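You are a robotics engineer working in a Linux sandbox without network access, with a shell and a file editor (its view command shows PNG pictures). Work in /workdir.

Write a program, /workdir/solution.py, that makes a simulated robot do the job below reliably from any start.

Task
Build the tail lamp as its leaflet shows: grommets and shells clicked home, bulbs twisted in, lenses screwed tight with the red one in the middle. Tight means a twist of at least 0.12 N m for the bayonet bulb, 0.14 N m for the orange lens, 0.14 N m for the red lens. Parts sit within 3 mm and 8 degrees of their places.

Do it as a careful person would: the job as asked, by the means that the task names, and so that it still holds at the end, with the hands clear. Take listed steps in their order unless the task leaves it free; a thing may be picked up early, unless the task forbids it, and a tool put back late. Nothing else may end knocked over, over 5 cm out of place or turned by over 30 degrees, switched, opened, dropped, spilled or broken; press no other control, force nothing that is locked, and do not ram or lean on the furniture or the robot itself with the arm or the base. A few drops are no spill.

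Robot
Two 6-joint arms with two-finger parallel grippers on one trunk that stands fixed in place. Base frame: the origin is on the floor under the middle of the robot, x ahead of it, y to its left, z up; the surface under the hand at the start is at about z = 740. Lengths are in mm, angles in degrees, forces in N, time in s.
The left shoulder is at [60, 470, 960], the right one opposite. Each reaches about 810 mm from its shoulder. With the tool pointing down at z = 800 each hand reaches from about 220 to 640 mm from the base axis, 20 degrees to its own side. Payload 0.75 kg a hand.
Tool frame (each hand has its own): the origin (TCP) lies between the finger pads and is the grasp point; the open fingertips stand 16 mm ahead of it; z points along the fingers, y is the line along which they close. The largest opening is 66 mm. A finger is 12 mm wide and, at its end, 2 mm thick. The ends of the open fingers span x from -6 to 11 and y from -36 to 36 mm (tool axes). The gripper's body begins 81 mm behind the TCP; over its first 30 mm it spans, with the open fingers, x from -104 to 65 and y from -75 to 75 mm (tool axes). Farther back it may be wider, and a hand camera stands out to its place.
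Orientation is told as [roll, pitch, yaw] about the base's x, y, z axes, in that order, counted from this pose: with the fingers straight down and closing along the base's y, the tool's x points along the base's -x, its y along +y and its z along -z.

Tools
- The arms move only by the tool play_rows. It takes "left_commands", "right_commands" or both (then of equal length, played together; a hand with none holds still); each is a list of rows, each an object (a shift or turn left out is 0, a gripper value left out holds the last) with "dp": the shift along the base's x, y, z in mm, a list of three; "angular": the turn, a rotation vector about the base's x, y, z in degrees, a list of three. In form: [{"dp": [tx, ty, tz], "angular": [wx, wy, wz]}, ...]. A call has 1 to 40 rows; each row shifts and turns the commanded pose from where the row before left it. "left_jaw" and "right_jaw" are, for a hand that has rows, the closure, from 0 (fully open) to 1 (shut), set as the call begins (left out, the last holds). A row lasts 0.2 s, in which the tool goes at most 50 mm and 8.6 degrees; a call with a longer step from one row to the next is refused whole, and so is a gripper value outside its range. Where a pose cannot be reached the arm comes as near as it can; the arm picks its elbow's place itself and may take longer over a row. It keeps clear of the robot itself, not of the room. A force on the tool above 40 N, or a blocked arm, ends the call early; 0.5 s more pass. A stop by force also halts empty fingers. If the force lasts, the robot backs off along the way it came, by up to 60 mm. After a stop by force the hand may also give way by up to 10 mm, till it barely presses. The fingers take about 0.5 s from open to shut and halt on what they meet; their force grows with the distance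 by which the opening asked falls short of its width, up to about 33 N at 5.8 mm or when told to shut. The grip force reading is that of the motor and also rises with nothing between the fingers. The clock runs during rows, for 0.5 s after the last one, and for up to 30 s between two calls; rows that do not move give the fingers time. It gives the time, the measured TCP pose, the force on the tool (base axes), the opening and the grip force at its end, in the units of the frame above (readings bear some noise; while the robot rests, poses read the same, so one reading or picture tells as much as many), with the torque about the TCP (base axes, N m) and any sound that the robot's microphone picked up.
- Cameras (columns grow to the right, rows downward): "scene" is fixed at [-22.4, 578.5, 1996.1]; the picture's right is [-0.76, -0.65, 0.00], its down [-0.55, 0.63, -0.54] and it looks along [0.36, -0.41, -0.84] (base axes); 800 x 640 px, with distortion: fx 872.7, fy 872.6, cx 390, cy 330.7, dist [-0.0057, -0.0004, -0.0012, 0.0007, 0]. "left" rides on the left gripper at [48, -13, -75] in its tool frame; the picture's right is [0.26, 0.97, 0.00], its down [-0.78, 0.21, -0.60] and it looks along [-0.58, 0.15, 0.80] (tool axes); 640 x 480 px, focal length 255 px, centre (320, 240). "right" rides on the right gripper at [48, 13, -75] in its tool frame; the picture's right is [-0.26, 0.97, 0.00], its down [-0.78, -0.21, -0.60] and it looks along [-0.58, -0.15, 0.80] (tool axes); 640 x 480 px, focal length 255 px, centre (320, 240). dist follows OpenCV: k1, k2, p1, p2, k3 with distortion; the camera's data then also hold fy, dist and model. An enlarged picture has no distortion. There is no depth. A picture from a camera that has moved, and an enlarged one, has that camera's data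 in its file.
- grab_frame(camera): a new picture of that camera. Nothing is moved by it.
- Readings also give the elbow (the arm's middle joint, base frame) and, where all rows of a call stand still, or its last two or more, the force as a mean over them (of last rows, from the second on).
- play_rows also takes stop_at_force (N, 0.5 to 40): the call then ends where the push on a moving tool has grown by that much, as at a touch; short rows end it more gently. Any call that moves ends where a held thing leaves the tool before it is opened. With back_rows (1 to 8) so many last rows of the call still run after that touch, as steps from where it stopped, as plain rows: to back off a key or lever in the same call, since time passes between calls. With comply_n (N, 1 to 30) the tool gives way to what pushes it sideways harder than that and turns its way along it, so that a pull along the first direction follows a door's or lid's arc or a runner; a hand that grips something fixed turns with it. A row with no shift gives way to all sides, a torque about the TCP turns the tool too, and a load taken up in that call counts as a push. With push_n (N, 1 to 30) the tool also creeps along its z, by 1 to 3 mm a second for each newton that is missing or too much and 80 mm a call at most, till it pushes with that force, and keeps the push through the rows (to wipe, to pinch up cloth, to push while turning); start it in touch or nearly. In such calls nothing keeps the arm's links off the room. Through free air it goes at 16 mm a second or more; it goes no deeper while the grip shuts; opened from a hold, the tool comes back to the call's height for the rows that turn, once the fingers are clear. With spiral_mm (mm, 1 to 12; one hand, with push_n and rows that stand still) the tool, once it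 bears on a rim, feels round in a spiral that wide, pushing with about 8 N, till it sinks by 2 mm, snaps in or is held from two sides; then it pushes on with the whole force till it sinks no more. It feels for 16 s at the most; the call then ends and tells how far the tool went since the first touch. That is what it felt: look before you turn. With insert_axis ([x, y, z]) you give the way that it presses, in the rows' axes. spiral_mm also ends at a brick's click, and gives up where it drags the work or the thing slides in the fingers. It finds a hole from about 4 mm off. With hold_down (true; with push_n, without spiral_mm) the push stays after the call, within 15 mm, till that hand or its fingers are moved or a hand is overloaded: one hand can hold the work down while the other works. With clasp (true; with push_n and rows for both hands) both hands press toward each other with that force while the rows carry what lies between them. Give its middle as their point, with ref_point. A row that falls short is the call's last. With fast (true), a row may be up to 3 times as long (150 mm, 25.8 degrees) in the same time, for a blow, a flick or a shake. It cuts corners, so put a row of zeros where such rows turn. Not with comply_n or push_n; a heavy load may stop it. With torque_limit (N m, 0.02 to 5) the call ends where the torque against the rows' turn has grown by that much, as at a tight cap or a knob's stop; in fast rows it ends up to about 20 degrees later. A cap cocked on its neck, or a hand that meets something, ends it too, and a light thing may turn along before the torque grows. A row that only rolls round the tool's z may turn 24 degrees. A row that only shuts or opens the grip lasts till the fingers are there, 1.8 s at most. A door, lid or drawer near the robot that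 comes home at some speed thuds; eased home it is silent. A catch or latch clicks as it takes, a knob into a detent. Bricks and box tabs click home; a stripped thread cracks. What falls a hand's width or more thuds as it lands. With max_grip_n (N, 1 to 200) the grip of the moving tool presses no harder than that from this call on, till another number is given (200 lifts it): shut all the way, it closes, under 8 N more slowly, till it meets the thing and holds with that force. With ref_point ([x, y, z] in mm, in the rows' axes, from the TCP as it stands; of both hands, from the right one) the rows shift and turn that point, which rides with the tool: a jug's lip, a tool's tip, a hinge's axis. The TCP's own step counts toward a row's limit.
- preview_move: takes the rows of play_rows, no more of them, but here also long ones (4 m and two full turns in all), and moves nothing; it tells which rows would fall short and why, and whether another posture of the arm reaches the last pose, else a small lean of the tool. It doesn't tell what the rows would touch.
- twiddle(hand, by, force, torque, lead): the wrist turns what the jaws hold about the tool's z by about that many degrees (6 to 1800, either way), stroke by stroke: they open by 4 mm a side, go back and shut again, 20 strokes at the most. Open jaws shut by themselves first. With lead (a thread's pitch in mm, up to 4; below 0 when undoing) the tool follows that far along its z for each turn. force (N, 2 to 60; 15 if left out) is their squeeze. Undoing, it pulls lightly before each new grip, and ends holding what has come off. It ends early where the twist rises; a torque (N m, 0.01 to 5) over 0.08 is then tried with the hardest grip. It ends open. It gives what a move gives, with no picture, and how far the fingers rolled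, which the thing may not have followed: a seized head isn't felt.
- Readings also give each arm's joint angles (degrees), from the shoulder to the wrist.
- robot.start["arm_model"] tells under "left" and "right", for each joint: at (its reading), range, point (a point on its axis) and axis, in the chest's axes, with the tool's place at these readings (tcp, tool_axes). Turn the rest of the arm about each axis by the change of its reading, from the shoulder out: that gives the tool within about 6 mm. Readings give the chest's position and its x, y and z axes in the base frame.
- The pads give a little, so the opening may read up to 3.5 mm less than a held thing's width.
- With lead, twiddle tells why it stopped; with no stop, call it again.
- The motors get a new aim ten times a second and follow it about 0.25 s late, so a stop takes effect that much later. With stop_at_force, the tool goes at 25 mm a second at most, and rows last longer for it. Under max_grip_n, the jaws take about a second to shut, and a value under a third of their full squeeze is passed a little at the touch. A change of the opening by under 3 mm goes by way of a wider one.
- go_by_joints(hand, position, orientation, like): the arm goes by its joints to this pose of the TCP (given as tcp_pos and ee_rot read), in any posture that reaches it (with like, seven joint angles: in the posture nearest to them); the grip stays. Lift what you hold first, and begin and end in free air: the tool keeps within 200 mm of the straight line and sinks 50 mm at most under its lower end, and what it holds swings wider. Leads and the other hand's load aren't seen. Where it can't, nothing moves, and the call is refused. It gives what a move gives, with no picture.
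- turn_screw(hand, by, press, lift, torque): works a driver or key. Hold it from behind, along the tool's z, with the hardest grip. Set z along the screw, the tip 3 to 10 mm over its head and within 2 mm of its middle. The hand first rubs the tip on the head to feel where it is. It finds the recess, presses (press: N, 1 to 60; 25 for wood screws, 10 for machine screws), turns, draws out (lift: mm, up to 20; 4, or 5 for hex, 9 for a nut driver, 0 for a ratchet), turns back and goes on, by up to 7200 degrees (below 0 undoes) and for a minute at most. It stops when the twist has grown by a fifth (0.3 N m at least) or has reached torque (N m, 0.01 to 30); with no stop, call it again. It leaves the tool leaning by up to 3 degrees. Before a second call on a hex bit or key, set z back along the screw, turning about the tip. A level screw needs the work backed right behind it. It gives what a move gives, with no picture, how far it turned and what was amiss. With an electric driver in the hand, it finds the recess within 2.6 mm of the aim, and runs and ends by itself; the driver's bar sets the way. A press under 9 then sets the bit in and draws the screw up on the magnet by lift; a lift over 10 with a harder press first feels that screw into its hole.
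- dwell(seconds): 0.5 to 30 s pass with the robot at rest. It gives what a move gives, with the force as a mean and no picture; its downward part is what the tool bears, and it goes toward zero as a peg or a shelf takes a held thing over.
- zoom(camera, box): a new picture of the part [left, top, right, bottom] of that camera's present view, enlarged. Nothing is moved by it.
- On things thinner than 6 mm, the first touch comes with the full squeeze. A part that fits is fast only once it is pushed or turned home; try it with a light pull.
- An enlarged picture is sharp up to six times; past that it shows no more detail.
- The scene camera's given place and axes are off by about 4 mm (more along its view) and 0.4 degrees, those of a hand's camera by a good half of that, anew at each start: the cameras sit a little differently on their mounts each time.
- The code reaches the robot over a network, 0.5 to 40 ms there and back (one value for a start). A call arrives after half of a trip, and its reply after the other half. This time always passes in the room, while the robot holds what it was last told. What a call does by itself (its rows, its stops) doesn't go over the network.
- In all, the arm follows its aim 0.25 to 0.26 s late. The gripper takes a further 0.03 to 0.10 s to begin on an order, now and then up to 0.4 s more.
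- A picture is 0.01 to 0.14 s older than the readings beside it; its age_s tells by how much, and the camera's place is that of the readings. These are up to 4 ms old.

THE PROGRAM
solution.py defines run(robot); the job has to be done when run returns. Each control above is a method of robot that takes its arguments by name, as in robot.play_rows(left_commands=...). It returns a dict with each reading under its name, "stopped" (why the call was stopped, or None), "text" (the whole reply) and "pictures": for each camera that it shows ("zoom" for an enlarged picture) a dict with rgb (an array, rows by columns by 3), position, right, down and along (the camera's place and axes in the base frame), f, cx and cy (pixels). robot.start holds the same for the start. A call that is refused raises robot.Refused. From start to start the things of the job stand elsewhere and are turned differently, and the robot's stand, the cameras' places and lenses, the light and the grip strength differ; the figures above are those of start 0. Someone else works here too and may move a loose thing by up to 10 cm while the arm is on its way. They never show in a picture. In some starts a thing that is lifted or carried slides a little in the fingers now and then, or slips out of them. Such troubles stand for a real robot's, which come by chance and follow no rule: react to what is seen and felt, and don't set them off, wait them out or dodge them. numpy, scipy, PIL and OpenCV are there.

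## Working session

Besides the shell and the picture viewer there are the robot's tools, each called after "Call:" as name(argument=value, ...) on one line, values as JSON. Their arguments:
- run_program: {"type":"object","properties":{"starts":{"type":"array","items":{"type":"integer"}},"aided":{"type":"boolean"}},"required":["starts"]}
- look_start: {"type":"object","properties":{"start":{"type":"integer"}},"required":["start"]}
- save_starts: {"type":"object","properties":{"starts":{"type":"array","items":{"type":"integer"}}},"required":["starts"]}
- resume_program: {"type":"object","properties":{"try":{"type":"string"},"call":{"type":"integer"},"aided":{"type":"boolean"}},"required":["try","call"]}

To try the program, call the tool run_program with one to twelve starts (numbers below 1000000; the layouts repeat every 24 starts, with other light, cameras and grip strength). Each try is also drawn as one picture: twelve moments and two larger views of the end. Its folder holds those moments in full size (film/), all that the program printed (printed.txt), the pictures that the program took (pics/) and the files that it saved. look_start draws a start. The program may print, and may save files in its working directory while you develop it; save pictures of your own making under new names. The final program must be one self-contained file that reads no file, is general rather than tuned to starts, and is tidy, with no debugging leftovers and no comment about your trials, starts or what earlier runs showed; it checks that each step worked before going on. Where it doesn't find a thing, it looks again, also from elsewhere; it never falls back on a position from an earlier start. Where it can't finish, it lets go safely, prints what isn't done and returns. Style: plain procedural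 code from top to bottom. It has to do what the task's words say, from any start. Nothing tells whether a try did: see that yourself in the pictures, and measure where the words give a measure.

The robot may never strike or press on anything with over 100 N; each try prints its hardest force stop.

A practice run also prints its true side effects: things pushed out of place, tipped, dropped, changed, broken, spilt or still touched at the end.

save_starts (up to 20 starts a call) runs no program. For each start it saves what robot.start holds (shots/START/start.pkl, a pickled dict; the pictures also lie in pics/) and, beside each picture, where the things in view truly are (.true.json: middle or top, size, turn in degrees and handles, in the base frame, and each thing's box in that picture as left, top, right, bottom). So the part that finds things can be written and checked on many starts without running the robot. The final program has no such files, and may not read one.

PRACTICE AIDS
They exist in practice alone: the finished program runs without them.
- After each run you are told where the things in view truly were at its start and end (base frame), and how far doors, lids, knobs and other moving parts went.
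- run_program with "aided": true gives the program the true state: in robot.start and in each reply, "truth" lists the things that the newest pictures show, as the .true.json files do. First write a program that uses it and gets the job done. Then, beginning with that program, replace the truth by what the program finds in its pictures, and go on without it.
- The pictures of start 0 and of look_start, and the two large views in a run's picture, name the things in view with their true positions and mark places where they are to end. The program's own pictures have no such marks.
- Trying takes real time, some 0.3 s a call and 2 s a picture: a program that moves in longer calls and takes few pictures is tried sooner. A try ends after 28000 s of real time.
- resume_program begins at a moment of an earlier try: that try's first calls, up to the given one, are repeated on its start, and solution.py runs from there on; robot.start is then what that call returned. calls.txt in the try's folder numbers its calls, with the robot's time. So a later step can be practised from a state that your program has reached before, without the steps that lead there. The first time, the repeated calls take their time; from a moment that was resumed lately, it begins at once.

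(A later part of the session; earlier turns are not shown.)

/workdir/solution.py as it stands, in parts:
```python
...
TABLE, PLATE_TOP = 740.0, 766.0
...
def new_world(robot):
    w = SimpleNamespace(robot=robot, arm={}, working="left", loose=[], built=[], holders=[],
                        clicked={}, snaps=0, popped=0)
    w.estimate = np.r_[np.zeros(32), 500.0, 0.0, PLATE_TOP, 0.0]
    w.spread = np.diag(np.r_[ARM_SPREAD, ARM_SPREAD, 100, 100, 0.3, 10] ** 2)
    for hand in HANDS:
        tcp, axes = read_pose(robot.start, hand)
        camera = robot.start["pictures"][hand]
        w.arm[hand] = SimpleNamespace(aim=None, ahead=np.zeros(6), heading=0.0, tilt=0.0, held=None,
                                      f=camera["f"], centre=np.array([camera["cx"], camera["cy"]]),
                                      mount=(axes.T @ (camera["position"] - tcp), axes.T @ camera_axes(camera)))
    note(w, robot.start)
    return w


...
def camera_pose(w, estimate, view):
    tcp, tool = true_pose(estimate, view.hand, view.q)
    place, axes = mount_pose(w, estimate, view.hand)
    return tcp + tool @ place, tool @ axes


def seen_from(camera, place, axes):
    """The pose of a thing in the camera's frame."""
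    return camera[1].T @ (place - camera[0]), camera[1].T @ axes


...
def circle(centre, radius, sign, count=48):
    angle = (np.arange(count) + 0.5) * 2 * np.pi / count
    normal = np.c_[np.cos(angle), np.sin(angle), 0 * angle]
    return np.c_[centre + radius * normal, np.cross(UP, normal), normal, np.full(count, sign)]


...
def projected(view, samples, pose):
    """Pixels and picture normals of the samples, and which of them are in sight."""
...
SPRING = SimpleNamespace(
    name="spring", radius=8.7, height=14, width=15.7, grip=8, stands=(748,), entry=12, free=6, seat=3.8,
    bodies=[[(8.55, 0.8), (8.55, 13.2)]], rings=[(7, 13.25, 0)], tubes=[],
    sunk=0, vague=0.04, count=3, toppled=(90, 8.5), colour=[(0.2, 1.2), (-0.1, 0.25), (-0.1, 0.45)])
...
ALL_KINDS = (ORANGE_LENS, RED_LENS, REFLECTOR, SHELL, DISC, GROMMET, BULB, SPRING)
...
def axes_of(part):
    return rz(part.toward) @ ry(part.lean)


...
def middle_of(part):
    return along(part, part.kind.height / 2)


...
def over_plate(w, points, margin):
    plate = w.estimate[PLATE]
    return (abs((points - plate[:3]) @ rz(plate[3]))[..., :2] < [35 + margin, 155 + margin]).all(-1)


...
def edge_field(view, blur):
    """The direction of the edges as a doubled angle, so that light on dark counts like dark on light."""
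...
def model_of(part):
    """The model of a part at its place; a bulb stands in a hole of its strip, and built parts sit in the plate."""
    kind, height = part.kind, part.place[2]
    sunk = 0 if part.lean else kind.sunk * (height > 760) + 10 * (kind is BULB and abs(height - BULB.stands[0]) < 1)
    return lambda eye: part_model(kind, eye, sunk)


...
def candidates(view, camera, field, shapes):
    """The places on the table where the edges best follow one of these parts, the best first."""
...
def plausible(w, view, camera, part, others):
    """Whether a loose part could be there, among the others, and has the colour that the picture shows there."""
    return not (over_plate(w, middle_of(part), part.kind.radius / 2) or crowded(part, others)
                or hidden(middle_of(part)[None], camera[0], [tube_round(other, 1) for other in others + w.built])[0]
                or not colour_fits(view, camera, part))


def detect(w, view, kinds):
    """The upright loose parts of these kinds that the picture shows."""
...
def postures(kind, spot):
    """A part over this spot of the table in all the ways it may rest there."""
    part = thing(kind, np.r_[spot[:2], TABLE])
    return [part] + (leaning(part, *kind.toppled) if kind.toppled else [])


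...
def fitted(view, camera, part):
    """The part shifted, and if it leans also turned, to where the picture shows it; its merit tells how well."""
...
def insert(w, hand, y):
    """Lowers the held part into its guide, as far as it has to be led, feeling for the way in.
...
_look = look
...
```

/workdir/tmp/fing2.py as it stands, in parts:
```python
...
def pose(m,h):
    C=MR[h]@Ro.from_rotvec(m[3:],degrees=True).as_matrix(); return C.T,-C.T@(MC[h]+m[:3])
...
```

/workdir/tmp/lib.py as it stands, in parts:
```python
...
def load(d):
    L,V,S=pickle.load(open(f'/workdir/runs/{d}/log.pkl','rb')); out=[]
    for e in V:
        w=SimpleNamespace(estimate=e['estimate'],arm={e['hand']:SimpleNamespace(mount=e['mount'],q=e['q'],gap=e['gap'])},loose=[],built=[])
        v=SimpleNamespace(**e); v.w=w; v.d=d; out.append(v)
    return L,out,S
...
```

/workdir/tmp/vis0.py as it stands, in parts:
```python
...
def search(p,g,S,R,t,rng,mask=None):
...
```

```bash
cd /workdir && grep -v carried runs/041_start62/notes.txt | sed -n '/STEP 4/,$p' | grep -v "  sink\|  feel" | cut -c1-240 | head -60; grep -v carried runs/041_start62/notes.txt | sed -n '/STEP 5/,$p' | head -40 | cut -c1-200
```

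```text
[133 198s] ==== STEP 4 put_in spring -82.0
[135 202s] locate spring left tilt 29 29 [545.3 229.5 747.6] [-0.7 -0.7 -0.4] merit 1.52 0 0 TRUE [548.0, 229.0, 755.0] tilt 0
[141 208s] at part 748 [-0.4  0.6  0.3] 0.7
[142 209s] shut 16.6 [-0.7 -0.1  0.5] -0.3
[145 216s] plate 0.92 tilt 29.0 q [51.9 60.3 42.6 -3.2 47.6 -3.2]
[146 216s] held spring near [0.6 0.4 0.  0.  0. ] -0.001 1.09 far [-1.5 -0.1  2.  -4.  -0. ] 0.006 1.17
[162 230s] seated? spring [ 0.9 -1.4  0. ] merit 1.42 False TRUE [495.0, -58.0, 777.0] tilt 0
[162 230s] ==== STEP 5 put_in spring 0.0
[164 235s] locate spring left tilt 14 14 [529.6 288.6 746.9] [ 0.2 -0.3 -1.1] merit 1.61 0 0 TRUE [532.0, 286.0, 755.0] tilt 0
[170 242s] at part 748 [-0.8  0.2 -0.3] 0.9
[171 243s] shut 15.8 [-0.6  0.7 -0.2] -0.9
[174 249s] plate 0.88 tilt 14.0 q [47.2 55.5 48.3 -2.8 61.2 -3.5]
[175 249s] held spring near [-0.1  0.4  0.   0.  -0. ] 0.023 1.36 far [-1.7  0.2  1.8 -4.   0. ] 0.002 1.30
[193 265s] seated? spring [ 4.1 -3.8 -1.3] merit 1.36 False TRUE [496.0, 23.0, 779.0] tilt 18
[193 265s] TROUBLE the spring is not in its place
[194 265s] LOST spring [492.   27.  805.2] [('coil spring', [516.0, 344.0, 755.0], 0, -75.0), ('coil spring', [496.0, 23.0, 779.0], 18, -27.0), ('coil spring', [495.0, -58.0, 777.0], 0, 79.0)]
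[199 271s] over left 9 plate 0.92
[200 271s] seated? spring [ 3.5 -3.6 -0.4] merit 1.35 False TRUE [496.0, 23.0, 779.0] tilt 18
[202 275s] locate spring left tilt 14 14 [513.3 346.8 747.2] [-0.6  0.5 -0.8] merit 1.48 0 0 TRUE [516.0, 344.0, 755.0] tilt 0
[211 284s] at part 748 [ 0.2 -0.4  0.2] 2.0
[212 285s] shut 16.0 [ 0.5 -0.2  0.4] 0.1
[215 292s] plate 0.89 tilt 14.0 q [47.1 56.2 46.5 -2.5 62.4 -3.6]
[216 292s] held spring near [ 0.6  0.5 -0.1  0.   0. ] 0.022 1.35 far [ 0.2  0.3  0.4 -0.  -0. ] 0.018 1.31
[232 307s] plate 0.91 tilt 14.000166980163664 q [46.9 55.9 47.1 -2.9 61.8 -3.1]
[233 307s] held spring near [ 0. -0. -0.  0. -0.] 0.028 1.31 far [-0.3 -0.   0.4  0.  -0. ] 0.024 1.28
[250 322s] plate 0.92 tilt 14.002702960765356 q [47.  55.8 46.9 -3.  62.2 -3.4]
[251 322s] held spring near [0. 0. 0. 0. 0.] 0.028 1.23 far [-0.3 -0.   0.4  0.   0. ] 0.023 1.26
[268 339s] TROUBLE the spring does not go in
[272 346s] held spring near [ 0.1 -0.4  0.   0.   0. ] -0.010 1.12 far [-0.1  0.1 -0.2 -0.   0. ] -0.010 1.36
[283 359s] over left 9 plate 0.91
[284 359s] seated? spring [-0.4  0.   0.4] merit 1.75 False TRUE [494.0, 25.0, 777.0] tilt 0
[284 359s] ==== STEP 6 put_in spring 82.0
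[286 362s] locate spring left tilt 2 2 [368.   32.8 736.2] [-2.   2.8 -3.8] merit 1.38 0 0 TRUE [370.0, 31.0, 747.0] tilt 0
[292 368s] at part 740.0 [-0.1  0.4  0.3] 1.4
[293 370s] shut 15.2 [0.2 0.6 0.2] -0.2
[296 375s] plate 0.90 tilt 2.0 q [40.9 51.3 54.6 -2.9 70.7 -3.3]
[297 375s] held spring near [ 0.4  0.  -0.1 -0.   0. ] -0.012 1.16 far [ 0.5  0.1 -0.3 -0.   0. ] -0.009 1.16
[311 388s] seated? spring [-0.1 -0.2  0.8] merit 1.69 False TRUE [495.0, 107.0, 777.0] tilt 0
[311 388s] ALL DONE
[162 230s] ==== STEP 5 put_in spring 0.0
[164 235s] locate spring left tilt 14 14 [529.6 288.6 746.9] [ 0.2 -0.3 -1.1] merit 1.61 0 0 TRUE [532.0, 286.0, 755.0] tilt 0
[170 242s] at part 748 [-0.8  0.2 -0.3] 0.9
[171 243s] shut 15.8 [-0.6  0.7 -0.2] -0.9
[174 249s] plate 0.88 tilt 14.0 q [47.2 55.5 48.3 -2.8 61.2 -3.5]
[175 249s] held spring near [-0.1  0.4  0.   0.  -0. ] 0.023 1.36 far [-1.7  0.2  1.8 -4.   0. ] 0.002 1.30
[184 257s]   sink [-0.1  0.4  5.7] 1.1 15.8
[185 258s]   sink [0.4 0.4 4. ] 1.4 15.8
[186 259s]   sink [1.1 0.2 1.9] 1.9 15.8
[187 260s]   sink [ 1.1 -0.8  1.8] 1.6 15.8
[188 260s]   sink [ 1.  -0.7  1.6] 0.8 15.8
[189 261s]   sink [ 1.1 -0.5  1.4] 1.0 15.8
[190 262s]   sink [1.  0.  0.5] 2.7 15.8
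[193 265s] seated? spring [ 4.1 -3.8 -1.3] merit 1.36 False TRUE [496.0, 23.0, 779.0] tilt 18
[193 265s] TROUBLE the spring is not in its place
[194 265s] LOST spring [492.   27.  805.2] [('coil spring', [516.0, 344.0, 755.0], 0, -75.0), ('coil spring', [496.0, 23.0, 779.0], 18, -27.0), ('coil spring', [495.0, -58.0, 777.0], 0, 79.0)]
[199 271s] over left 9 plate 0.92
[200 271s] seated? spring [ 3.5 -3.6 -0.4] merit 1.35 False TRUE [496.0, 23.0, 779.0] tilt 18
[202 275s] locate spring left tilt 14 14 [513.3 346.8 747.2] [-0.6  0.5 -0.8] merit 1.48 0 0 TRUE [516.0, 344.0, 755.0] tilt 0
[211 284s] at part 748 [ 0.2 -0.4  0.2] 2.0
[212 285s] shut 16.0 [ 0.5 -0.2  0.4] 0.1
[215 292s] plate 0.89 tilt 14.0 q [47.1 56.2 46.5 -2.5 62.4 -3.6]
[216 292s] held spring near [ 0.6  0.5 -0.1  0.   0. ] 0.022 1.35 far [ 0.2  0.3  0.4 -0.  -0. ] 0.018 1.31
[219 295s]   sink [0.3 0.5 9.9] 4.2 15.8
[220 296s]   sink [0.8 0.1 9.8] 3.1 15.6
[221 297s]   sink [ 1.3 -0.7  9.6] 4.5 15.5
[222 298s]   sink [ 1.2 -0.6  9.7] 4.4 15.5
[223 299s]   sink [ 1.2 -0.6  9.6] 7.0 15.5
[223 299s]   feel [1.2 0. ]
[224 299s]   sink [0.4 0.2 9.6] 6.9 15.5
[224 299s]   feel [0.  1.2]
[225 300s]   sink [-0.6 -0.3  9.6] 5.1 15.5
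[226 301s]   sink [ 0.3 -0.9  9.5] 11.4 15.5
[226 301s]   feel [-1.2  0. ]
[227 302s]   sink [ 2.1 -1.   9.5] 10.4 15.5
[227 302s]   feel [ 0.  -1.2]
[228 303s]   sink [1.5 1.  9.3] 7.9 15.5
[228 303s]   feel [2.4 0. ]
[229 304s]   sink [-0.9  1.7  9.3] 11.4 15.5
[229 304s]   feel [-2.4  0. ]
```

```bash
cd /workdir && ls tmp/*.py | tr '\n' ' '; cat > tmp/r62.py <<'EOF'
import sys, json, pickle; sys.path.insert(0,'/workdir')
import numpy as np, cv2
import solution as S
from solution import *
from PIL import Image
S.P=lambda *a: print(*a)
n,blob=pickle.load(open('runs/041_start62/log.pkl','rb'))[2][5]
w=pickle.loads(blob); K={k.name:k for k in ALL_KINDS}
for p in w.loose+w.built: p.kind=K[p.kind.name]
w.loose=[p for p in w.loose if p.kind is not SPRING]
class R:
    def __init__(s,f): s.f=f
    def zoom(s,**k):
        d=json.load(open(s.f+'.json')); d['rgb']=np.array(Image.open(s.f+'.png').convert('RGB')); d['position']=np.array(d['position']); return {'pictures':{'zoom':d}}
def view(f):
    w.robot=R('runs/040_start62/pics/'+f); w.arm['left'].gap=66; return S._look(w,'left',[0,0,1,1])
v=view('258_zoom'); cam=camera_pose(w,w.estimate,v)
print([(p.kind.name,p.place,round(p.merit,2)) for p in detect(w,v,[SPRING])])
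c=candidates(v,cam,edge_field(v,0.8+SPRING.radius/30),postures(SPRING,np.zeros(2)))
for s,g in c[:40]:
    ray=middle_of(g)-cam[0]
    masked=over_plate(w,cam[0]+np.outer([1,(PLATE_TOP-cam[0][2])/ray[2]],ray),12).any()
    if not masked: print('%.2f'%s,middle_of(g),g.toward,g.lean,plausible(w,v,cam,g,w.loose))
g=[g for s,g in c if plausible(w,v,cam,g,w.loose) and not over_plate(w,middle_of(g),25)][0]
v2=view('259_zoom'); cam2=camera_pose(w,w.estimate,v2)
r=sorted((fitted(v2,cam2,q) for q in postures(SPRING,middle_of(g))),key=lambda p:-p.merit)
for p in r[:4]: print(middle_of(p),p.toward,p.lean,p.merit)
p=r[0]; pose=seen_from(cam2,p.place,axes_of(p)); at,_,sight=projected(v2,model_of(p)(-pose[1].T@pose[0]),pose)
im=v2.rgb.copy()
for a in at: cv2.circle(im,(int(a[0]),int(a[1])),2,(255,0,0),-1)
Image.fromarray(im).save('tmp/o62.png')
EOF
python3 tmp/r62.py
```

```text
tmp/before_wrap.py tmp/c42.py tmp/cam2.py tmp/click.py tmp/cover.py tmp/det0.py tmp/det1.py tmp/det2.py tmp/ed1.py tmp/ed2.py tmp/ed3.py tmp/ed4.py tmp/err.py tmp/err2.py tmp/fake.py tmp/far.py tmp/final_040.py tmp/fing.py tmp/fing2.py tmp/gr1.py tmp/gr2.py tmp/gr3.py tmp/gr5.py tmp/head.py tmp/held1.py tmp/held2.py tmp/held3.py tmp/jl.py tmp/kin.py tmp/leaf.py tmp/lens1.py tmp/lib.py tmp/loc0.py tmp/mont.py tmp/neg.py tmp/ortho.py tmp/plan.py tmp/plan2.py tmp/plan3.py tmp/plate0.py tmp/plate1.py tmp/plate2.py tmp/prof.py tmp/q1.py tmp/q2.py tmp/qs.py tmp/rest.py tmp/rest2.py tmp/s1.py tmp/s2.py tmp/shape.py tmp/shape1.py tmp/shape2.py tmp/st.py tmp/stat1.py tmp/stat2.py tmp/stiff.py tmp/sub.py tmp/sur.py tmp/sur2.py tmp/t1.py tmp/t2.py tmp/t3.py tmp/t4.py tmp/t5.py tmp/t6.py tmp/tile.py tmp/top.py tmp/top1.py tmp/top2.py tmp/tw.py tmp/v46.py tmp/vis0.py tmp/zs.py []
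0.54 [685.6 277.6 747. ] 0.0 0.0 False
0.54 [684.  276.  748.5] 30.0 90.0 False
0.54 [685.6 276.  748.5] 45.0 90.0 False
0.53 [690.4 279.2 748.5] 180.0 90.0 False
0.52 [693.6 282.4 748.5] 210.0 90.0 False
0.51 [692.  280.8 748.5] 195.0 90.0 False
0.51 [610.4 247.2 747. ] 0.0 0.0 False
0.51 [608.8 245.6 748.5] 195.0 90.0 False
0.51 [688.8 279.2 748.5] 165.0 90.0 False
0.51 [610.4 247.2 748.5] 30.0 90.0 False
0.49 [685.6 276.  748.5] 60.0 90.0 False
0.49 [586.4 312.8 748.5] 75.0 90.0 False
0.49 [690.4 280.8 748.5] 240.0 90.0 False
0.49 [684.  277.6 748.5] 15.0 90.0 False
0.48 [533.6 202.4 748.5] 285.0 90.0 False
0.48 [692.  280.8 748.5] 255.0 90.0 False
[636.  216.8 747. ] 0.0 0.0 -1.004859173557616e-17
[636.  216.8 748.5] 0.0 90.0 -1.004859173557616e-17
[636.  216.8 748.5] 15.0 90.0 -1.004859173557616e-17
[636.  216.8 748.5] 30.0 90.0 -1.004859173557616e-17
```

```bash
cd /workdir && sed -i 's/^g=\[g for s,g in c if plausible.*/g=[g for s,g in c if apart(middle_of(g),np.array([533.6,202.4]))<3][0]/' tmp/r62.py && python3 tmp/r62.py | tail -4
```

```text
[533.9 202.3 748.5] 286.099091230713 93.34164101686424 1.2028587506297452
[530.2 203.  748.6] 195.64280116903208 93.11001849886136 0.9049623937245713
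[533.9 201.4 748.6] 293.5840552480249 91.00800755473456 0.8729272942459234
[533.5 201.1 748.6] 274.5684072461918 91.02721774272003 0.8071536897484078
```

View /workdir/tmp/o62.png

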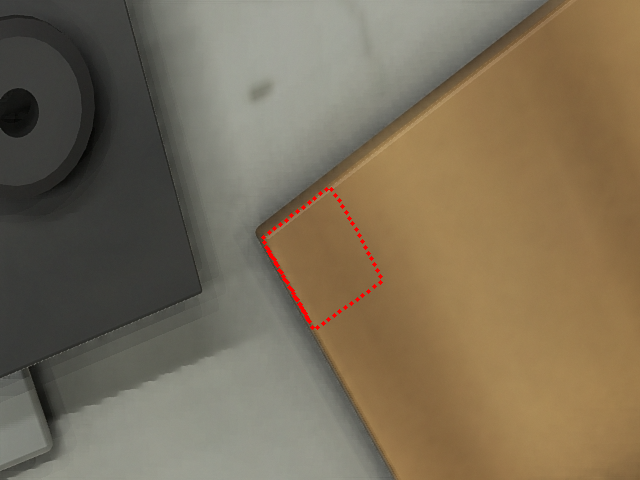

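```bash
cd /workdir && grep -l "LOST" runs/0[23]*/notes.txt | grep -v 039_ | tr '\n' ' '; echo; for f in $(grep -l "LOST orange\|LOST red" runs/0[23][0-8]*/notes.txt); do echo "== $f"; grep -B9 -m1 "LOST orange\|LOST red" $f | cut -c1-230; done | head -70
```

```text
runs/030_start25/notes.txt runs/030_start35/notes.txt runs/030_start37/notes.txt runs/030_start46/notes.txt runs/032_start46/notes.txt runs/033_start37/notes.txt runs/033_start49/notes.txt runs/033_start52/notes.txt runs/038_start26/notes.txt runs/038_start27/notes.txt runs/038_start28/notes.txt runs/038_start29/notes.txt 
== runs/033_start49/notes.txt
[711 912s]   sink [-0.2 -1.3 -0.5] 0.9 54.8
[714 915s] seated? red lens [0.3 0.4 0.1] merit 1.93 TRUE [495.0, 25.0, 804.0] tilt 0
[714 915s] ==== STEP 27 put_in orange lens -82.0
[715 919s]   carried 2.4
[716 919s] locate orange lens right tilt 44 44 [ 730.8 -190.3  741.2] [-0.9 -1.   1.2] merit 1.88 TRUE [732.0, -186.0, 774.0] tilt 0
[721 925s] at part 740.0 [-0.6 -0.  -0. ] 1.1
[722 926s] shut 55.9 [1.1 0.1 1.2] 0.3
[724 931s] STOPPED stopped in row 9 (right hand): the held thing left the tool; the commanded pose is now the measured one
[724 931s] TROUBLE stopped in row 9 (right hand): the held thing left the tool; the commanded pose is now the measured one
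[725 931s] LOST orange lens [ 700.9 -168.9  900.1] [('orange lens', [725.0, -235.0, 768.0], 90, 4.0), ('red lens', [495.0, 25.0, 804.0], 0, -75.0)]
== runs/038_start26/notes.txt
[793 1073s] seated? red lens [0.4 0.5 0.2] merit 1.94 TRUE [495.0, 25.0, 804.0] tilt 0
[793 1073s] ==== STEP 27 put_in orange lens -82.0
[794 1077s]   carried 1.7
[795 1077s] locate orange lens right tilt 29 29 [ 701.1 -253.5  739.6] [ 0.3  0.8 -0.4] merit 1.93 0 0 TRUE [697.0, -257.0, 774.0] tilt 0
[802 1085s] at part 740.0 [-0.6  0.6  0.7] 1.5
[803 1086s] shut 55.7 [-1.9 -0.1 -1.9] -0.2
[805 1092s]   carried 3.4
[806 1093s] HEARD thud
[807 1096s] TROUBLE dropped on purpose at [ 615.7 -171.2  856. ]
[808 1096s] LOST orange lens [ 612.4 -174.   893.4] [('bayonet bulb', [447.0, -156.0, 749.0], 85, -34.0), ('orange lens', [611.0, -176.0, 774.0], 0, -111.0), ('red lens', [495.0, 25.0, 804.0], 0, -81.0)]
== runs/038_start27/notes.txt
[657 904s] seated? red lens [ 0.1  0.3 -0.1] merit 1.94 TRUE [495.0, 25.0, 804.0] tilt 0
[657 904s] ==== STEP 27 put_in orange lens -82.0
[658 908s]   carried 1.5
[659 908s] locate orange lens right tilt 8 8 [ 627.3 -242.3  740.8] [-0.7 -0.3  0.8] merit 1.93 0 0 TRUE [621.0, -256.0, 774.0] tilt 0
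[664 914s] at part 740.0 [-0.7 -0.2  1. ] 0.8
[665 916s] shut 55.7 [-1.7 -0.5  0.1] 0.0
[667 920s]   carried 2.7
[668 922s] HEARD thud
[669 923s] TROUBLE dropped on purpose at [ 593.3 -194.3  856. ]
[670 923s] LOST orange lens [ 590.4 -196.   898.8] [('orange lens', [588.0, -207.0, 774.0], 0, -71.0), ('red lens', [495.0, 25.0, 804.0], 0, -71.0), ('holder shell', [562.0, 223.0, 756.0], 90, 38.0)]
== runs/038_start28/notes.txt
[762 958s] seated? red lens [ 0.2 -0.   0.3] merit 1.94 TRUE [495.0, 25.0, 804.0] tilt 0
[762 958s] ==== STEP 27 put_in orange lens -82.0
[763 962s]   carried 3.2
[764 962s] locate orange lens right tilt 8 8 [ 652.9 -361.9  738.9] [ 0.3  0.5 -1.1] merit 1.95 0 0 TRUE [495.0, 107.0, 804.0] tilt 0
[769 969s] at part 740.0 [ 0.1 -0.3  1.1] 0.1
[770 970s] shut 55.2 [ 0.9 -0.6  2.1] -1.1
[772 976s]   carried 2.1
[773 977s] HEARD thud
[774 980s] TROUBLE dropped on purpose at [ 589.7 -242.5  855.9]
[775 980s] LOST orange lens [ 589.1 -243.2  900.7] [('orange lens', [495.0, 107.0, 804.0], 0, -6.0), ('bayonet bulb', [699.0, -187.0, 749.0], 85, -168.0), ('red lens', [495.0, 25.0, 804.0], 0, -102.0)]
== runs/038_start29/notes.txt
[930 1787s] seated? red lens [-0.   0.1  0.4] merit 1.91 TRUE [495.0, 25.0, 804.0] tilt 0
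[930 1787s] ==== STEP 27 put_in orange lens -82.0
[931 1792s]   carried 2.4
[932 1792s] locate orange lens right tilt 8 8 [ 651.9 -366.2  737.9] [ 0.5 -0.  -2.1] merit 1.93 0 0 TRUE [495.0, 107.0, 804.0] tilt 0
[937 1798s] at part 740.0 [ 0.1 -0.8  1. ] 1.3
[938 1799s] shut 55.7 [ 0.3 -1.1  1.1] 0.1
[940 1804s]   carried 2.4
[941 1805s] HEARD thud
[942 1807s] TROUBLE dropped on purpose at [ 595.8 -262.   856. ]
[943 1807s] LOST orange lens [ 595.2 -262.4  897.4] [('coil spring', [465.0, 195.0, 748.0], 90, 24.0), ('orange lens', [495.0, 107.0, 804.0], 0, -13.0), ('red lens', [495.0, 25.0, 804.0], 0, -76.0)]
```

```bash
cd /workdir && grep -B6 -A1 -h "left the tool" runs/0[0-3]*/notes.txt | grep -v "carried\|sink" | cut -c1-210 | head -50; for d in 030_start25 030_start35 030_start37 030_start46 033_start37 033_start52; do echo "== $d"; grep -B2 -m1 LOST runs/$d/notes.txt | cut -c1-260; done
```

```text
[217 288s] at part True [-0.6  0.3 -0.3] 1.1
[218 289s] shut 0.0 [-0.9  0.1 -0.7] 0.4
[222 295s] locate spring left tilt 2 [390.8 352.4 748. ] [5.6 0.  0. ] merit 0.02 TRUE [422.0, 327.0, 755.0] tilt 0
[225 298s] locate spring left tilt 2 [424.7 328.8 746.5] [-0.1 -0.4 -1.5] merit 1.47 TRUE [422.0, 327.0, 755.0] tilt 0
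[229 303s] at part True [-0.4 -0.4  0.7] 2.1
[230 305s] shut 16.5 [-1.8 -0.  -0.4] 0.6
[232 309s] STOPPED stopped in row 9 (left hand): the held thing left the tool; the commanded pose is now the measured one
Traceback (most recent call last):
--
    ~~~~~~^^^^^^^^^^^^^^^^^^^^^^^^^^^^^^^^^^^^^^^^^^^^^^^^^^^^^^^
  File "solution.py", line 223, in follow
    send(w, hand, aims, **options)
    ~~~~^^^^^^^^^^^^^^^^^^^^^^^^^^
  File "solution.py", line 200, in send
    raise Trouble(reply["stopped"])
<run_path>.Trouble: stopped in row 9 (left hand): the held thing left the tool; the commanded pose is now the measured one
--
[680 850s] ==== STEP 18 tighten bulb 0.0
[682 853s] twist bulb 0.0 left 16 plate 0.94 [ 0.1  0.4 -0.1]
[683 853s] seated? bulb [0.4 0.3 0.8] merit 1.38 TRUE [495.0, 25.0, 809.0] tilt 0
[698 869s]  shut [-1.  -0.  -5.9] 17.6 11.1
[699 870s]   turn 10.0 [-4.4  0.7  7. ] -19.2 -0.03
[700 871s]   turn 20.0 [-5.9  0.5 11.6] -9.3 -0.06
[701 872s] STOPPED stopped in row 2 (left hand): the held thing left the tool; the commanded pose is now the measured one
[701 872s] TROUBLE stopped in row 2 (left hand): the held thing left the tool; the commanded pose is now the measured one
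[702 872s] TRUTH done [('reflector', [495.0, 25.0, 800.0], -88.0, 0, [793.0, 807.0]), ('spring', [495.0, 25.0, 777.0], 78.0, 0, [770.0, 784.0]), ('disc', [495.0, 25.0, 787.0], -46.0, 0, [784.0, 790.0]), ('bulb'
--
[714 915s] seated? red lens [0.3 0.4 0.1] merit 1.93 TRUE [495.0, 25.0, 804.0] tilt 0
[714 915s] ==== STEP 27 put_in orange lens -82.0
[716 919s] locate orange lens right tilt 44 44 [ 730.8 -190.3  741.2] [-0.9 -1.   1.2] merit 1.88 TRUE [732.0, -186.0, 774.0] tilt 0
[721 925s] at part 740.0 [-0.6 -0.  -0. ] 1.1
[722 926s] shut 55.9 [1.1 0.1 1.2] 0.3
[724 931s] STOPPED stopped in row 9 (right hand): the held thing left the tool; the commanded pose is now the measured one
[724 931s] TROUBLE stopped in row 9 (right hand): the held thing left the tool; the commanded pose is now the measured one
[725 931s] LOST orange lens [ 700.9 -168.9  900.1] [('orange lens', [725.0, -235.0, 768.0], 90, 4.0), ('red lens', [495.0, 25.0, 804.0], 0, -75.0)]
--
[878 1500s] ==== STEP 25 put_in orange lens 82.0
[881 1509s] locate orange lens right tilt 44 44 [ 705.9 -255.3  741. ] [ 1.2 -2.   1. ] merit 1.92 0 0 TRUE [699.0, -255.0, 774.0] tilt 0
[887 1516s] at part 740.0 [0.6 0.4 0.5] 1.0
[888 1518s] shut 56.0 [ 0.4 -0.5  0.4] -0.5
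[890 1522s] STOPPED stopped in row 9 (right hand): the held thing left the tool; the commanded pose is now the measured one
[890 1522s] TROUBLE stopped in row 9 (right hand): the held thing left the tool; the commanded pose is now the measured one
[891 1522s] LOST orange lens [ 686.6 -196.8  887.3] [('chrome reflector', [495.0, -57.0, 795.0], 179, -142.0), ('orange lens', [708.0, -207.0, 768.0], 90, -12.0), ('bayonet bulb', [469.0, -118.0, 775.0], 85, -9
== 030_start25
[150 213s] seated? spring [ 3.7 -3.2 -0.5] merit 1.28 TRUE [495.0, -57.0, 777.0] tilt 0
[150 213s] TROUBLE the spring is not in its place
[156 220s] LOST ['spring'] [493.1 -59.4 802.1] [('coil spring', [338.0, 288.0, 755.0], 0, -57.0), ('coil spring', [495.0, -57.0, 777.0], 0, -48.0), ('coil spring', [403.0, 187.0, 755.0], 0, 83.0)]
== 030_start35
[422 541s] seated? reflector [1.4 2.1 0.7] merit 1.08 TRUE [495.0, 107.0, 800.0] tilt 0
[422 541s] TROUBLE the reflector is not in its place
[428 547s] LOST ['reflector'] [492.8 107.4 823.1] [('chrome reflector', [497.0, -209.0, 747.0], 0, -86.0), ('chrome reflector', [499.0, -279.0, 747.0], 0, -83.0), ('chrome reflector', [495.0, 107.0, 800.0], 0, -9.0)]
== 030_start37
[126 195s] seated? grommet [-2.   3.9 -0. ] merit 0.19 
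[126 195s] TROUBLE the grommet is not in its place
[132 203s] LOST ['grommet'] [511.2 152.4 847.9] []
== 030_start46
[113 181s] seated? grommet [ 1.3 -6.  -1.2] merit 0.88 
[113 181s] TROUBLE the grommet is not in its place
[119 188s] LOST ['grommet'] [499.5 154.5 799.5] []
== 033_start37
[187 278s] seated? spring [ 4.2 -3.5 -0.7] merit 1.32 TRUE [496.0, 24.0, 779.0] tilt 17
[187 278s] TROUBLE the spring is not in its place
[188 278s] LOST spring [492.   27.5 802. ] [('coil spring', [373.0, 340.0, 755.0], 0, -56.0), ('coil spring', [495.0, -57.0, 777.0], 0, -71.0), ('coil spring', [496.0, 24.0, 779.0], 17, 23.0)]
== 033_start52
[187 336s]   carried 3.5
[188 336s] TROUBLE no grommet was found
[189 336s] LOST grommet [ 250.9 -487.5  933.1] []
```

```bash
cd /workdir && cat > tmp/slides.py <<'EOF'
import re,glob,numpy as np
tilts={}
for f in sorted(glob.glob('runs/02[5-9]*/notes.txt')+glob.glob('runs/03*/notes.txt')):
    tilt=None
    for l in open(f):
        m=re.search(r'locate (.*) (left|right) tilt (-?\d+)',l)
        if m: tilt=int(m.group(3)); first=True; kind=m.group(1)
        if re.search(r'\] shut ',l) and tilt is not None: tilts.setdefault(kind,[]).append(tilt)
        m=re.search(r'held (.*) near \[(.*?)\] (\S+) (\S+) far \[(.*?)\] (\S+) (\S+)',l)
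        if m and first:
            first=False
            near,far=np.array(m.group(2).split(),float),np.array(m.group(5).split(),float)
            x=far if float(m.group(7))>float(m.group(4))+.15 else near
            if np.linalg.norm(x[:3])>2.8 or abs(x[3])>5: print(f.split('/')[1],m.group(1),'tilt',tilt,x,m.group(4),m.group(7))
for k,v in tilts.items(): print(k,len(v),np.histogram(v,[-90,10,20,30,40,90])[0])
EOF
python3 tmp/slides.py | head -70
```

```text
027_start27 orange lens tilt 44 [-6.5  0.   1.  -2.5  1. ] 1.07 1.41
027_start27 red lens tilt 26 [-0.7 -0.2 -4.6  0.8 -0.5] 1.16 1.76
027_start28 reflector tilt 23 [ 0.5 -0.2 -6.5  2.4  0.1] 0.64 1.04
027_start30 rivet disc tilt 29 [-0.2  0.3 -4.3 -2.6  0. ] 0.67 1.70
027_start30 red lens tilt 26 [-3.  -0.3  0.4 -0.4 -0.5] 1.64 1.66
027_start30 orange lens tilt 38 [-3.3 -0.1  4.2 -0.9  0.3] 1.13 1.53
027_start31 grommet tilt 2 [ 2.   0.2  4.4 -0.  -0. ] 0.26 1.49
027_start31 red lens tilt 29 [-0.6 -0.  -6.   2.4 -0.8] 0.75 1.78
027_start31 orange lens tilt 11 [ 0.1 -0.2  1.2  5.3 -0.1] 1.22 1.72
027_start33 red lens tilt 41 [ 1.6 -0.  -3.9 -4.7  0.5] 0.92 1.59
027_start43 bulb tilt 20 [ 0.1  0.3  5.5  0.5 -0.1] 0.67 1.27
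030_start25 grommet tilt 2 [ 3.  -0.   3.7 -0.   0. ] 0.26 1.29
030_start34 grommet tilt 2 [ 2.8 -0.2  1.3  0.  -0. ] 1.36 1.34
030_start34 spring tilt 29 [-0.8  0.1  1.9 -8.   0. ] 1.01 1.32
030_start34 bulb tilt 26 [3.6 0.3 1.7 1.1 2.8] 0.89 1.34
030_start35 grommet tilt 2 [ 2.8 -0.3  1.1 -0.   0. ] 1.64 1.63
030_start38 spring tilt 14 [ 1.2  0.2  2.9 -0.  -0. ] 1.11 1.39
030_start41 grommet tilt 2 [ 3.  -0.1  4.4  0.  -0. ] 0.25 1.29
030_start41 reflector tilt 41 [-3.9 -0.1  2.5  0.1  1.1] 0.83 1.07
030_start42 reflector tilt 26 [ 2.4 -0.3 -6.5  2.2 -0.3] 0.63 1.08
030_start44 red lens tilt 23 [ 1.3 -0.2  3.8  0.5 -0.2] 1.26 1.74
030_start46 grommet tilt 2 [ 3.  -0.2  1.3 -0.  -0. ] 1.30 1.38
030_start46 grommet tilt 2 [ 4.8 -0.2  1.6 -0.   0. ] 0.22 1.59
033_start48 bulb tilt 23 [ 2.6  0.4  3.9 -0.2  0.4] 0.62 1.30
033_start49 grommet tilt 2 [ 2.8  0.3  1.2 -1.3 -0.4] 1.36 1.36
033_start50 grommet tilt 2 [ 2.8 -0.4  1.2  0.  -2.5] 1.30 1.22
033_start51 shell tilt 29 [ 3.1  0.  -0.1 -0.3  0.4] 1.53 1.53
033_start51 bulb tilt 20 [ 0.4  0.4  4.3 -1.2 -0.7] 0.98 1.29
033_start51 orange lens tilt 44 [-5.4 -0.1  1.9  3.4 -0.2] 1.03 1.32
033_start53 bulb tilt 26 [2.4 0.5 1.7 0.2 6.3] 1.30 1.30
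033_start53 red lens tilt 35 [ 0.7 -0.3 -5.7  1.6 -1.7] 0.82 1.63
033_start54 reflector tilt 11 [ 1.1 -0.3 -0.3 -9.5  0.7] 0.76 1.19
033_start54 orange lens tilt 38 [-1.2 -0.1  5.  -0.   0.2] 1.18 1.51
036_start52 grommet tilt 39 [ 4.2  0.2  0.3  0.3 -2.4] 0.53 1.25
038_start27 rivet disc tilt 2 [ 3.9 -0.  -4.8 20.6 -3.6] 0.57 1.21
038_start28 reflector tilt 23 [ 0.1 -0.2 -6.3  2.8 -0.1] 0.58 1.09
039_start28 rivet disc tilt 14 [ 3.2  0.3 -7.  -0.7 -0.4] 0.90 1.53
039_start33 spring tilt 2 [ 0.4  0.1  2.8 -0.  -0. ] 1.15 1.37
039_start33 rivet disc tilt 2 [ -0.7   0.4   0.5 -18.7   0.1] 0.95 1.18
039_start33 shell tilt 32 [-3.2  0.2  0.7 -0.8 -0.3] 1.50 1.49
orange lens 90 [21  8  9  3 49]
red lens 42 [ 0  2 23 14  3]
grommet 135 [133   0   0   1   1]
spring 125 [43 40 27 15  0]
rivet disc 122 [43 40 22 17  0]
shell 123 [43 40 22 17  1]
reflector 123 [26 21 39  1 36]
bulb 121 [21 27 44  9 20]
```

```bash
cd /workdir && sed -n '/^def grasp/,/^def overhang/p;/^def fetch/,/^def insert/p;/^def put_in/,/^# ---/p;/^def press/,/^def click_home/p' src/f_job.py | cut -c1-200; sed -n '/^def looks_empty/,/^def in_tool/p' src/e_find.py
```

```text
def grasp(w, plan):
    """Takes the part of the plan; False if it, or what stands round it, is no longer as it was."""
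    hand, kind, arm = plan.hand, plan.part.kind, w.arm[plan.hand]
    hover(w, plan)
    part, view = locate(w, hand, [plan.part])
    P('locate', kind.name, hand, 'tilt', plan.tilt, arm.tilt, part.place, part.place - plan.part.place, 'merit %.2f' % part.merit, '%.0f %.0f' % (part.toward, part.lean), truth_of(kind, part.place))
    w.loose = without(w.loose, plan.part)
    if part.merit < 0.9:
        view = look(w, hand)
        take_stock(w, view, ALL_KINDS)
        if missing(w, kind) > 0:
            seek_stray(w, view, kind)
        return False
    stand, place = footing(w, view, part)
    part.place = np.r_[place[:2], stand]
    w.loose.append(part)
    point, heading = along(part, kind.grip) + place - part.place, plan.heading + part.toward - plan.part.toward
    if kind is DISC and stand < DISC.stands[0]:
        point[2] += 1.8 + 3 * np.sin(np.radians(plan.tilt))
    take_stock(w, look(w, hand), KINDS["left" if place[1] > 0 else "right"])
    if clearance(w, hand_shape(open_gap(kind)), point, attitude(heading, plan.tilt)) < -1:
        return False
    glide(w, hand, point + 9 * UP, lean=(heading, plan.tilt), **jaw(hand, open_gap(kind)))
    approach(w, hand, point, within=0.7)
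    P('at part', stand, tip_place(w, hand) - point, arm.load)
    if apart(tip_place(w, hand), point) < 3 and tip_place(w, hand)[2] < point[2] + 2.5:
        slacken(w, hand, 5, **jaw(hand, 0), max_grip_n=GRIP)
        P('shut', arm.gap, tip_place(w, hand) - point, arm.load)
        if abs(arm.gap - kind.width) < 3:
            tcp, axes = true_pose(w.estimate, hand, arm.q)
            arm.held = SimpleNamespace(kind=kind, tip=(place - tcp) @ axes * [1, 0, 1], roll=0.0,
                                       tilt=arm.tilt + part.lean * np.cos(np.radians(heading - part.toward)))
            w.loose = without(w.loose, part)
            lift(w, hand)
            return True
        let_go(w, hand, open_gap(kind))
    leave(w, hand, top_of(part))
    return False


def overhang(arm):
def fetch(w, kind, goal):
    """Takes up a part of this kind in such a way that it can be put at goal; gives the hand."""
    for _ in range(7):
        if not any(part.kind is kind for part in w.loose):
            for hand in sorted(HANDS, key=lambda hand: hand != w.working):
                if missing(w, kind) > 0:
                    survey(w, hand, [kind], tip_place(w, w.working), stray=True)
        if not any(part.kind is kind for part in w.loose):
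            raise Trouble("no %s was found" % kind.name)
        plan = plan_fetch(w, kind, goal)
        if plan is None:
            raise Trouble("no %s can be reached" % kind.name)
        call_on(w, plan.hand)
        if grasp(w, plan):
            if plan.goal is goal:
                return plan.hand
            set_down(w, plan.hand, plan.goal)
    raise Trouble("no %s could be picked up" % kind.name)


def insert(w, hand, y):
def put_in(w, kind, y):
    """Puts one part in its place on the plate, unless a part that is unaccounted for is already there."""
    top = on_plate(w, 0, y, kind.seat + kind.height)
    if not built(w, kind, y) and missing(w, kind) > 0:
        check_seated(w, come_above(w, top), kind, y, doubtful=True)
        if kind is GROMMET and not built(w, kind, y):
            check_cocked(w, w.working, y)
    if built(w, kind, y):
        return
    hand = fetch(w, kind, on_plate(w, 0, y, kind.seat))
    snaps = w.snaps
    insert(w, hand, y)
    if kind is SHELL:
        push_till_click(w, hand, w.arm[hand].held.tip, snaps)
    if w.popped and kind in LENSES:
        raise Trouble("a shell came loose under the lens")
    let_go(w, hand, open_gap(kind))
    leave(w, hand, top[2])
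    w.clicked[kind.name, y] = w.snaps > snaps
    check_seated(w, hand, kind, y)
    if not built(w, kind, y):
        raise Trouble("the %s is not in its place" % kind.name)


# ---------------------------------------------------------------- pressing and twisting
def press(w, part):
    """Presses on a part's top with the fingertips; tells whether it clicked."""
    kind, hand, snaps = part.kind, w.working, w.snaps
    if apart(tip_place(w, hand), part.place) > 15 or w.arm[hand].tilt > 33:
        hand = come_above(w, part.place + kind.height * UP)
    top = on_plate(w, 0, part.y, kind.seat + kind.height)
    gap = {GROMMET.name: 0, SHELL.name: 16.5, REFLECTOR.name: 39.5}[kind.name]
    glide(w, hand, top + 10 * UP, END, **jaw(hand, gap))
    approach(w, hand, top + 3 * UP, END)
    sink(w, hand, top - 0.5 * UP, END, 4)
    push_till_click(w, hand, END, snaps)
    leave(w, hand, top[2] + 21 * (kind is REFLECTOR))
    return w.snaps > snaps


def click_home(w, kind, y):
def looks_empty(w, view, part):
    """Whether a spring's post shows no coils, or a bulb's socket the brown disc; edges alone don't tell."""
    camera = camera_pose(w, w.estimate, view)
    if part.kind is SPRING:
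        coils = np.vstack([circle(along(part, z), 7.8, 0)[:, :3] for z in range(2, 14, 2)])
        low, high = (np.log(colours_at(view, camera, coils + rise * UP).mean(1) + 4) for rise in (0, 1.2))
        return np.percentile(abs(high - low), 70) < 0.15
    red, green, _ = colour_at(view, camera, circle(along(part, 12), 4, 0)[:, :3])
    return part.kind is BULB and red > 1.19 * green


def in_tool(held, change=np.zeros(5)):
```

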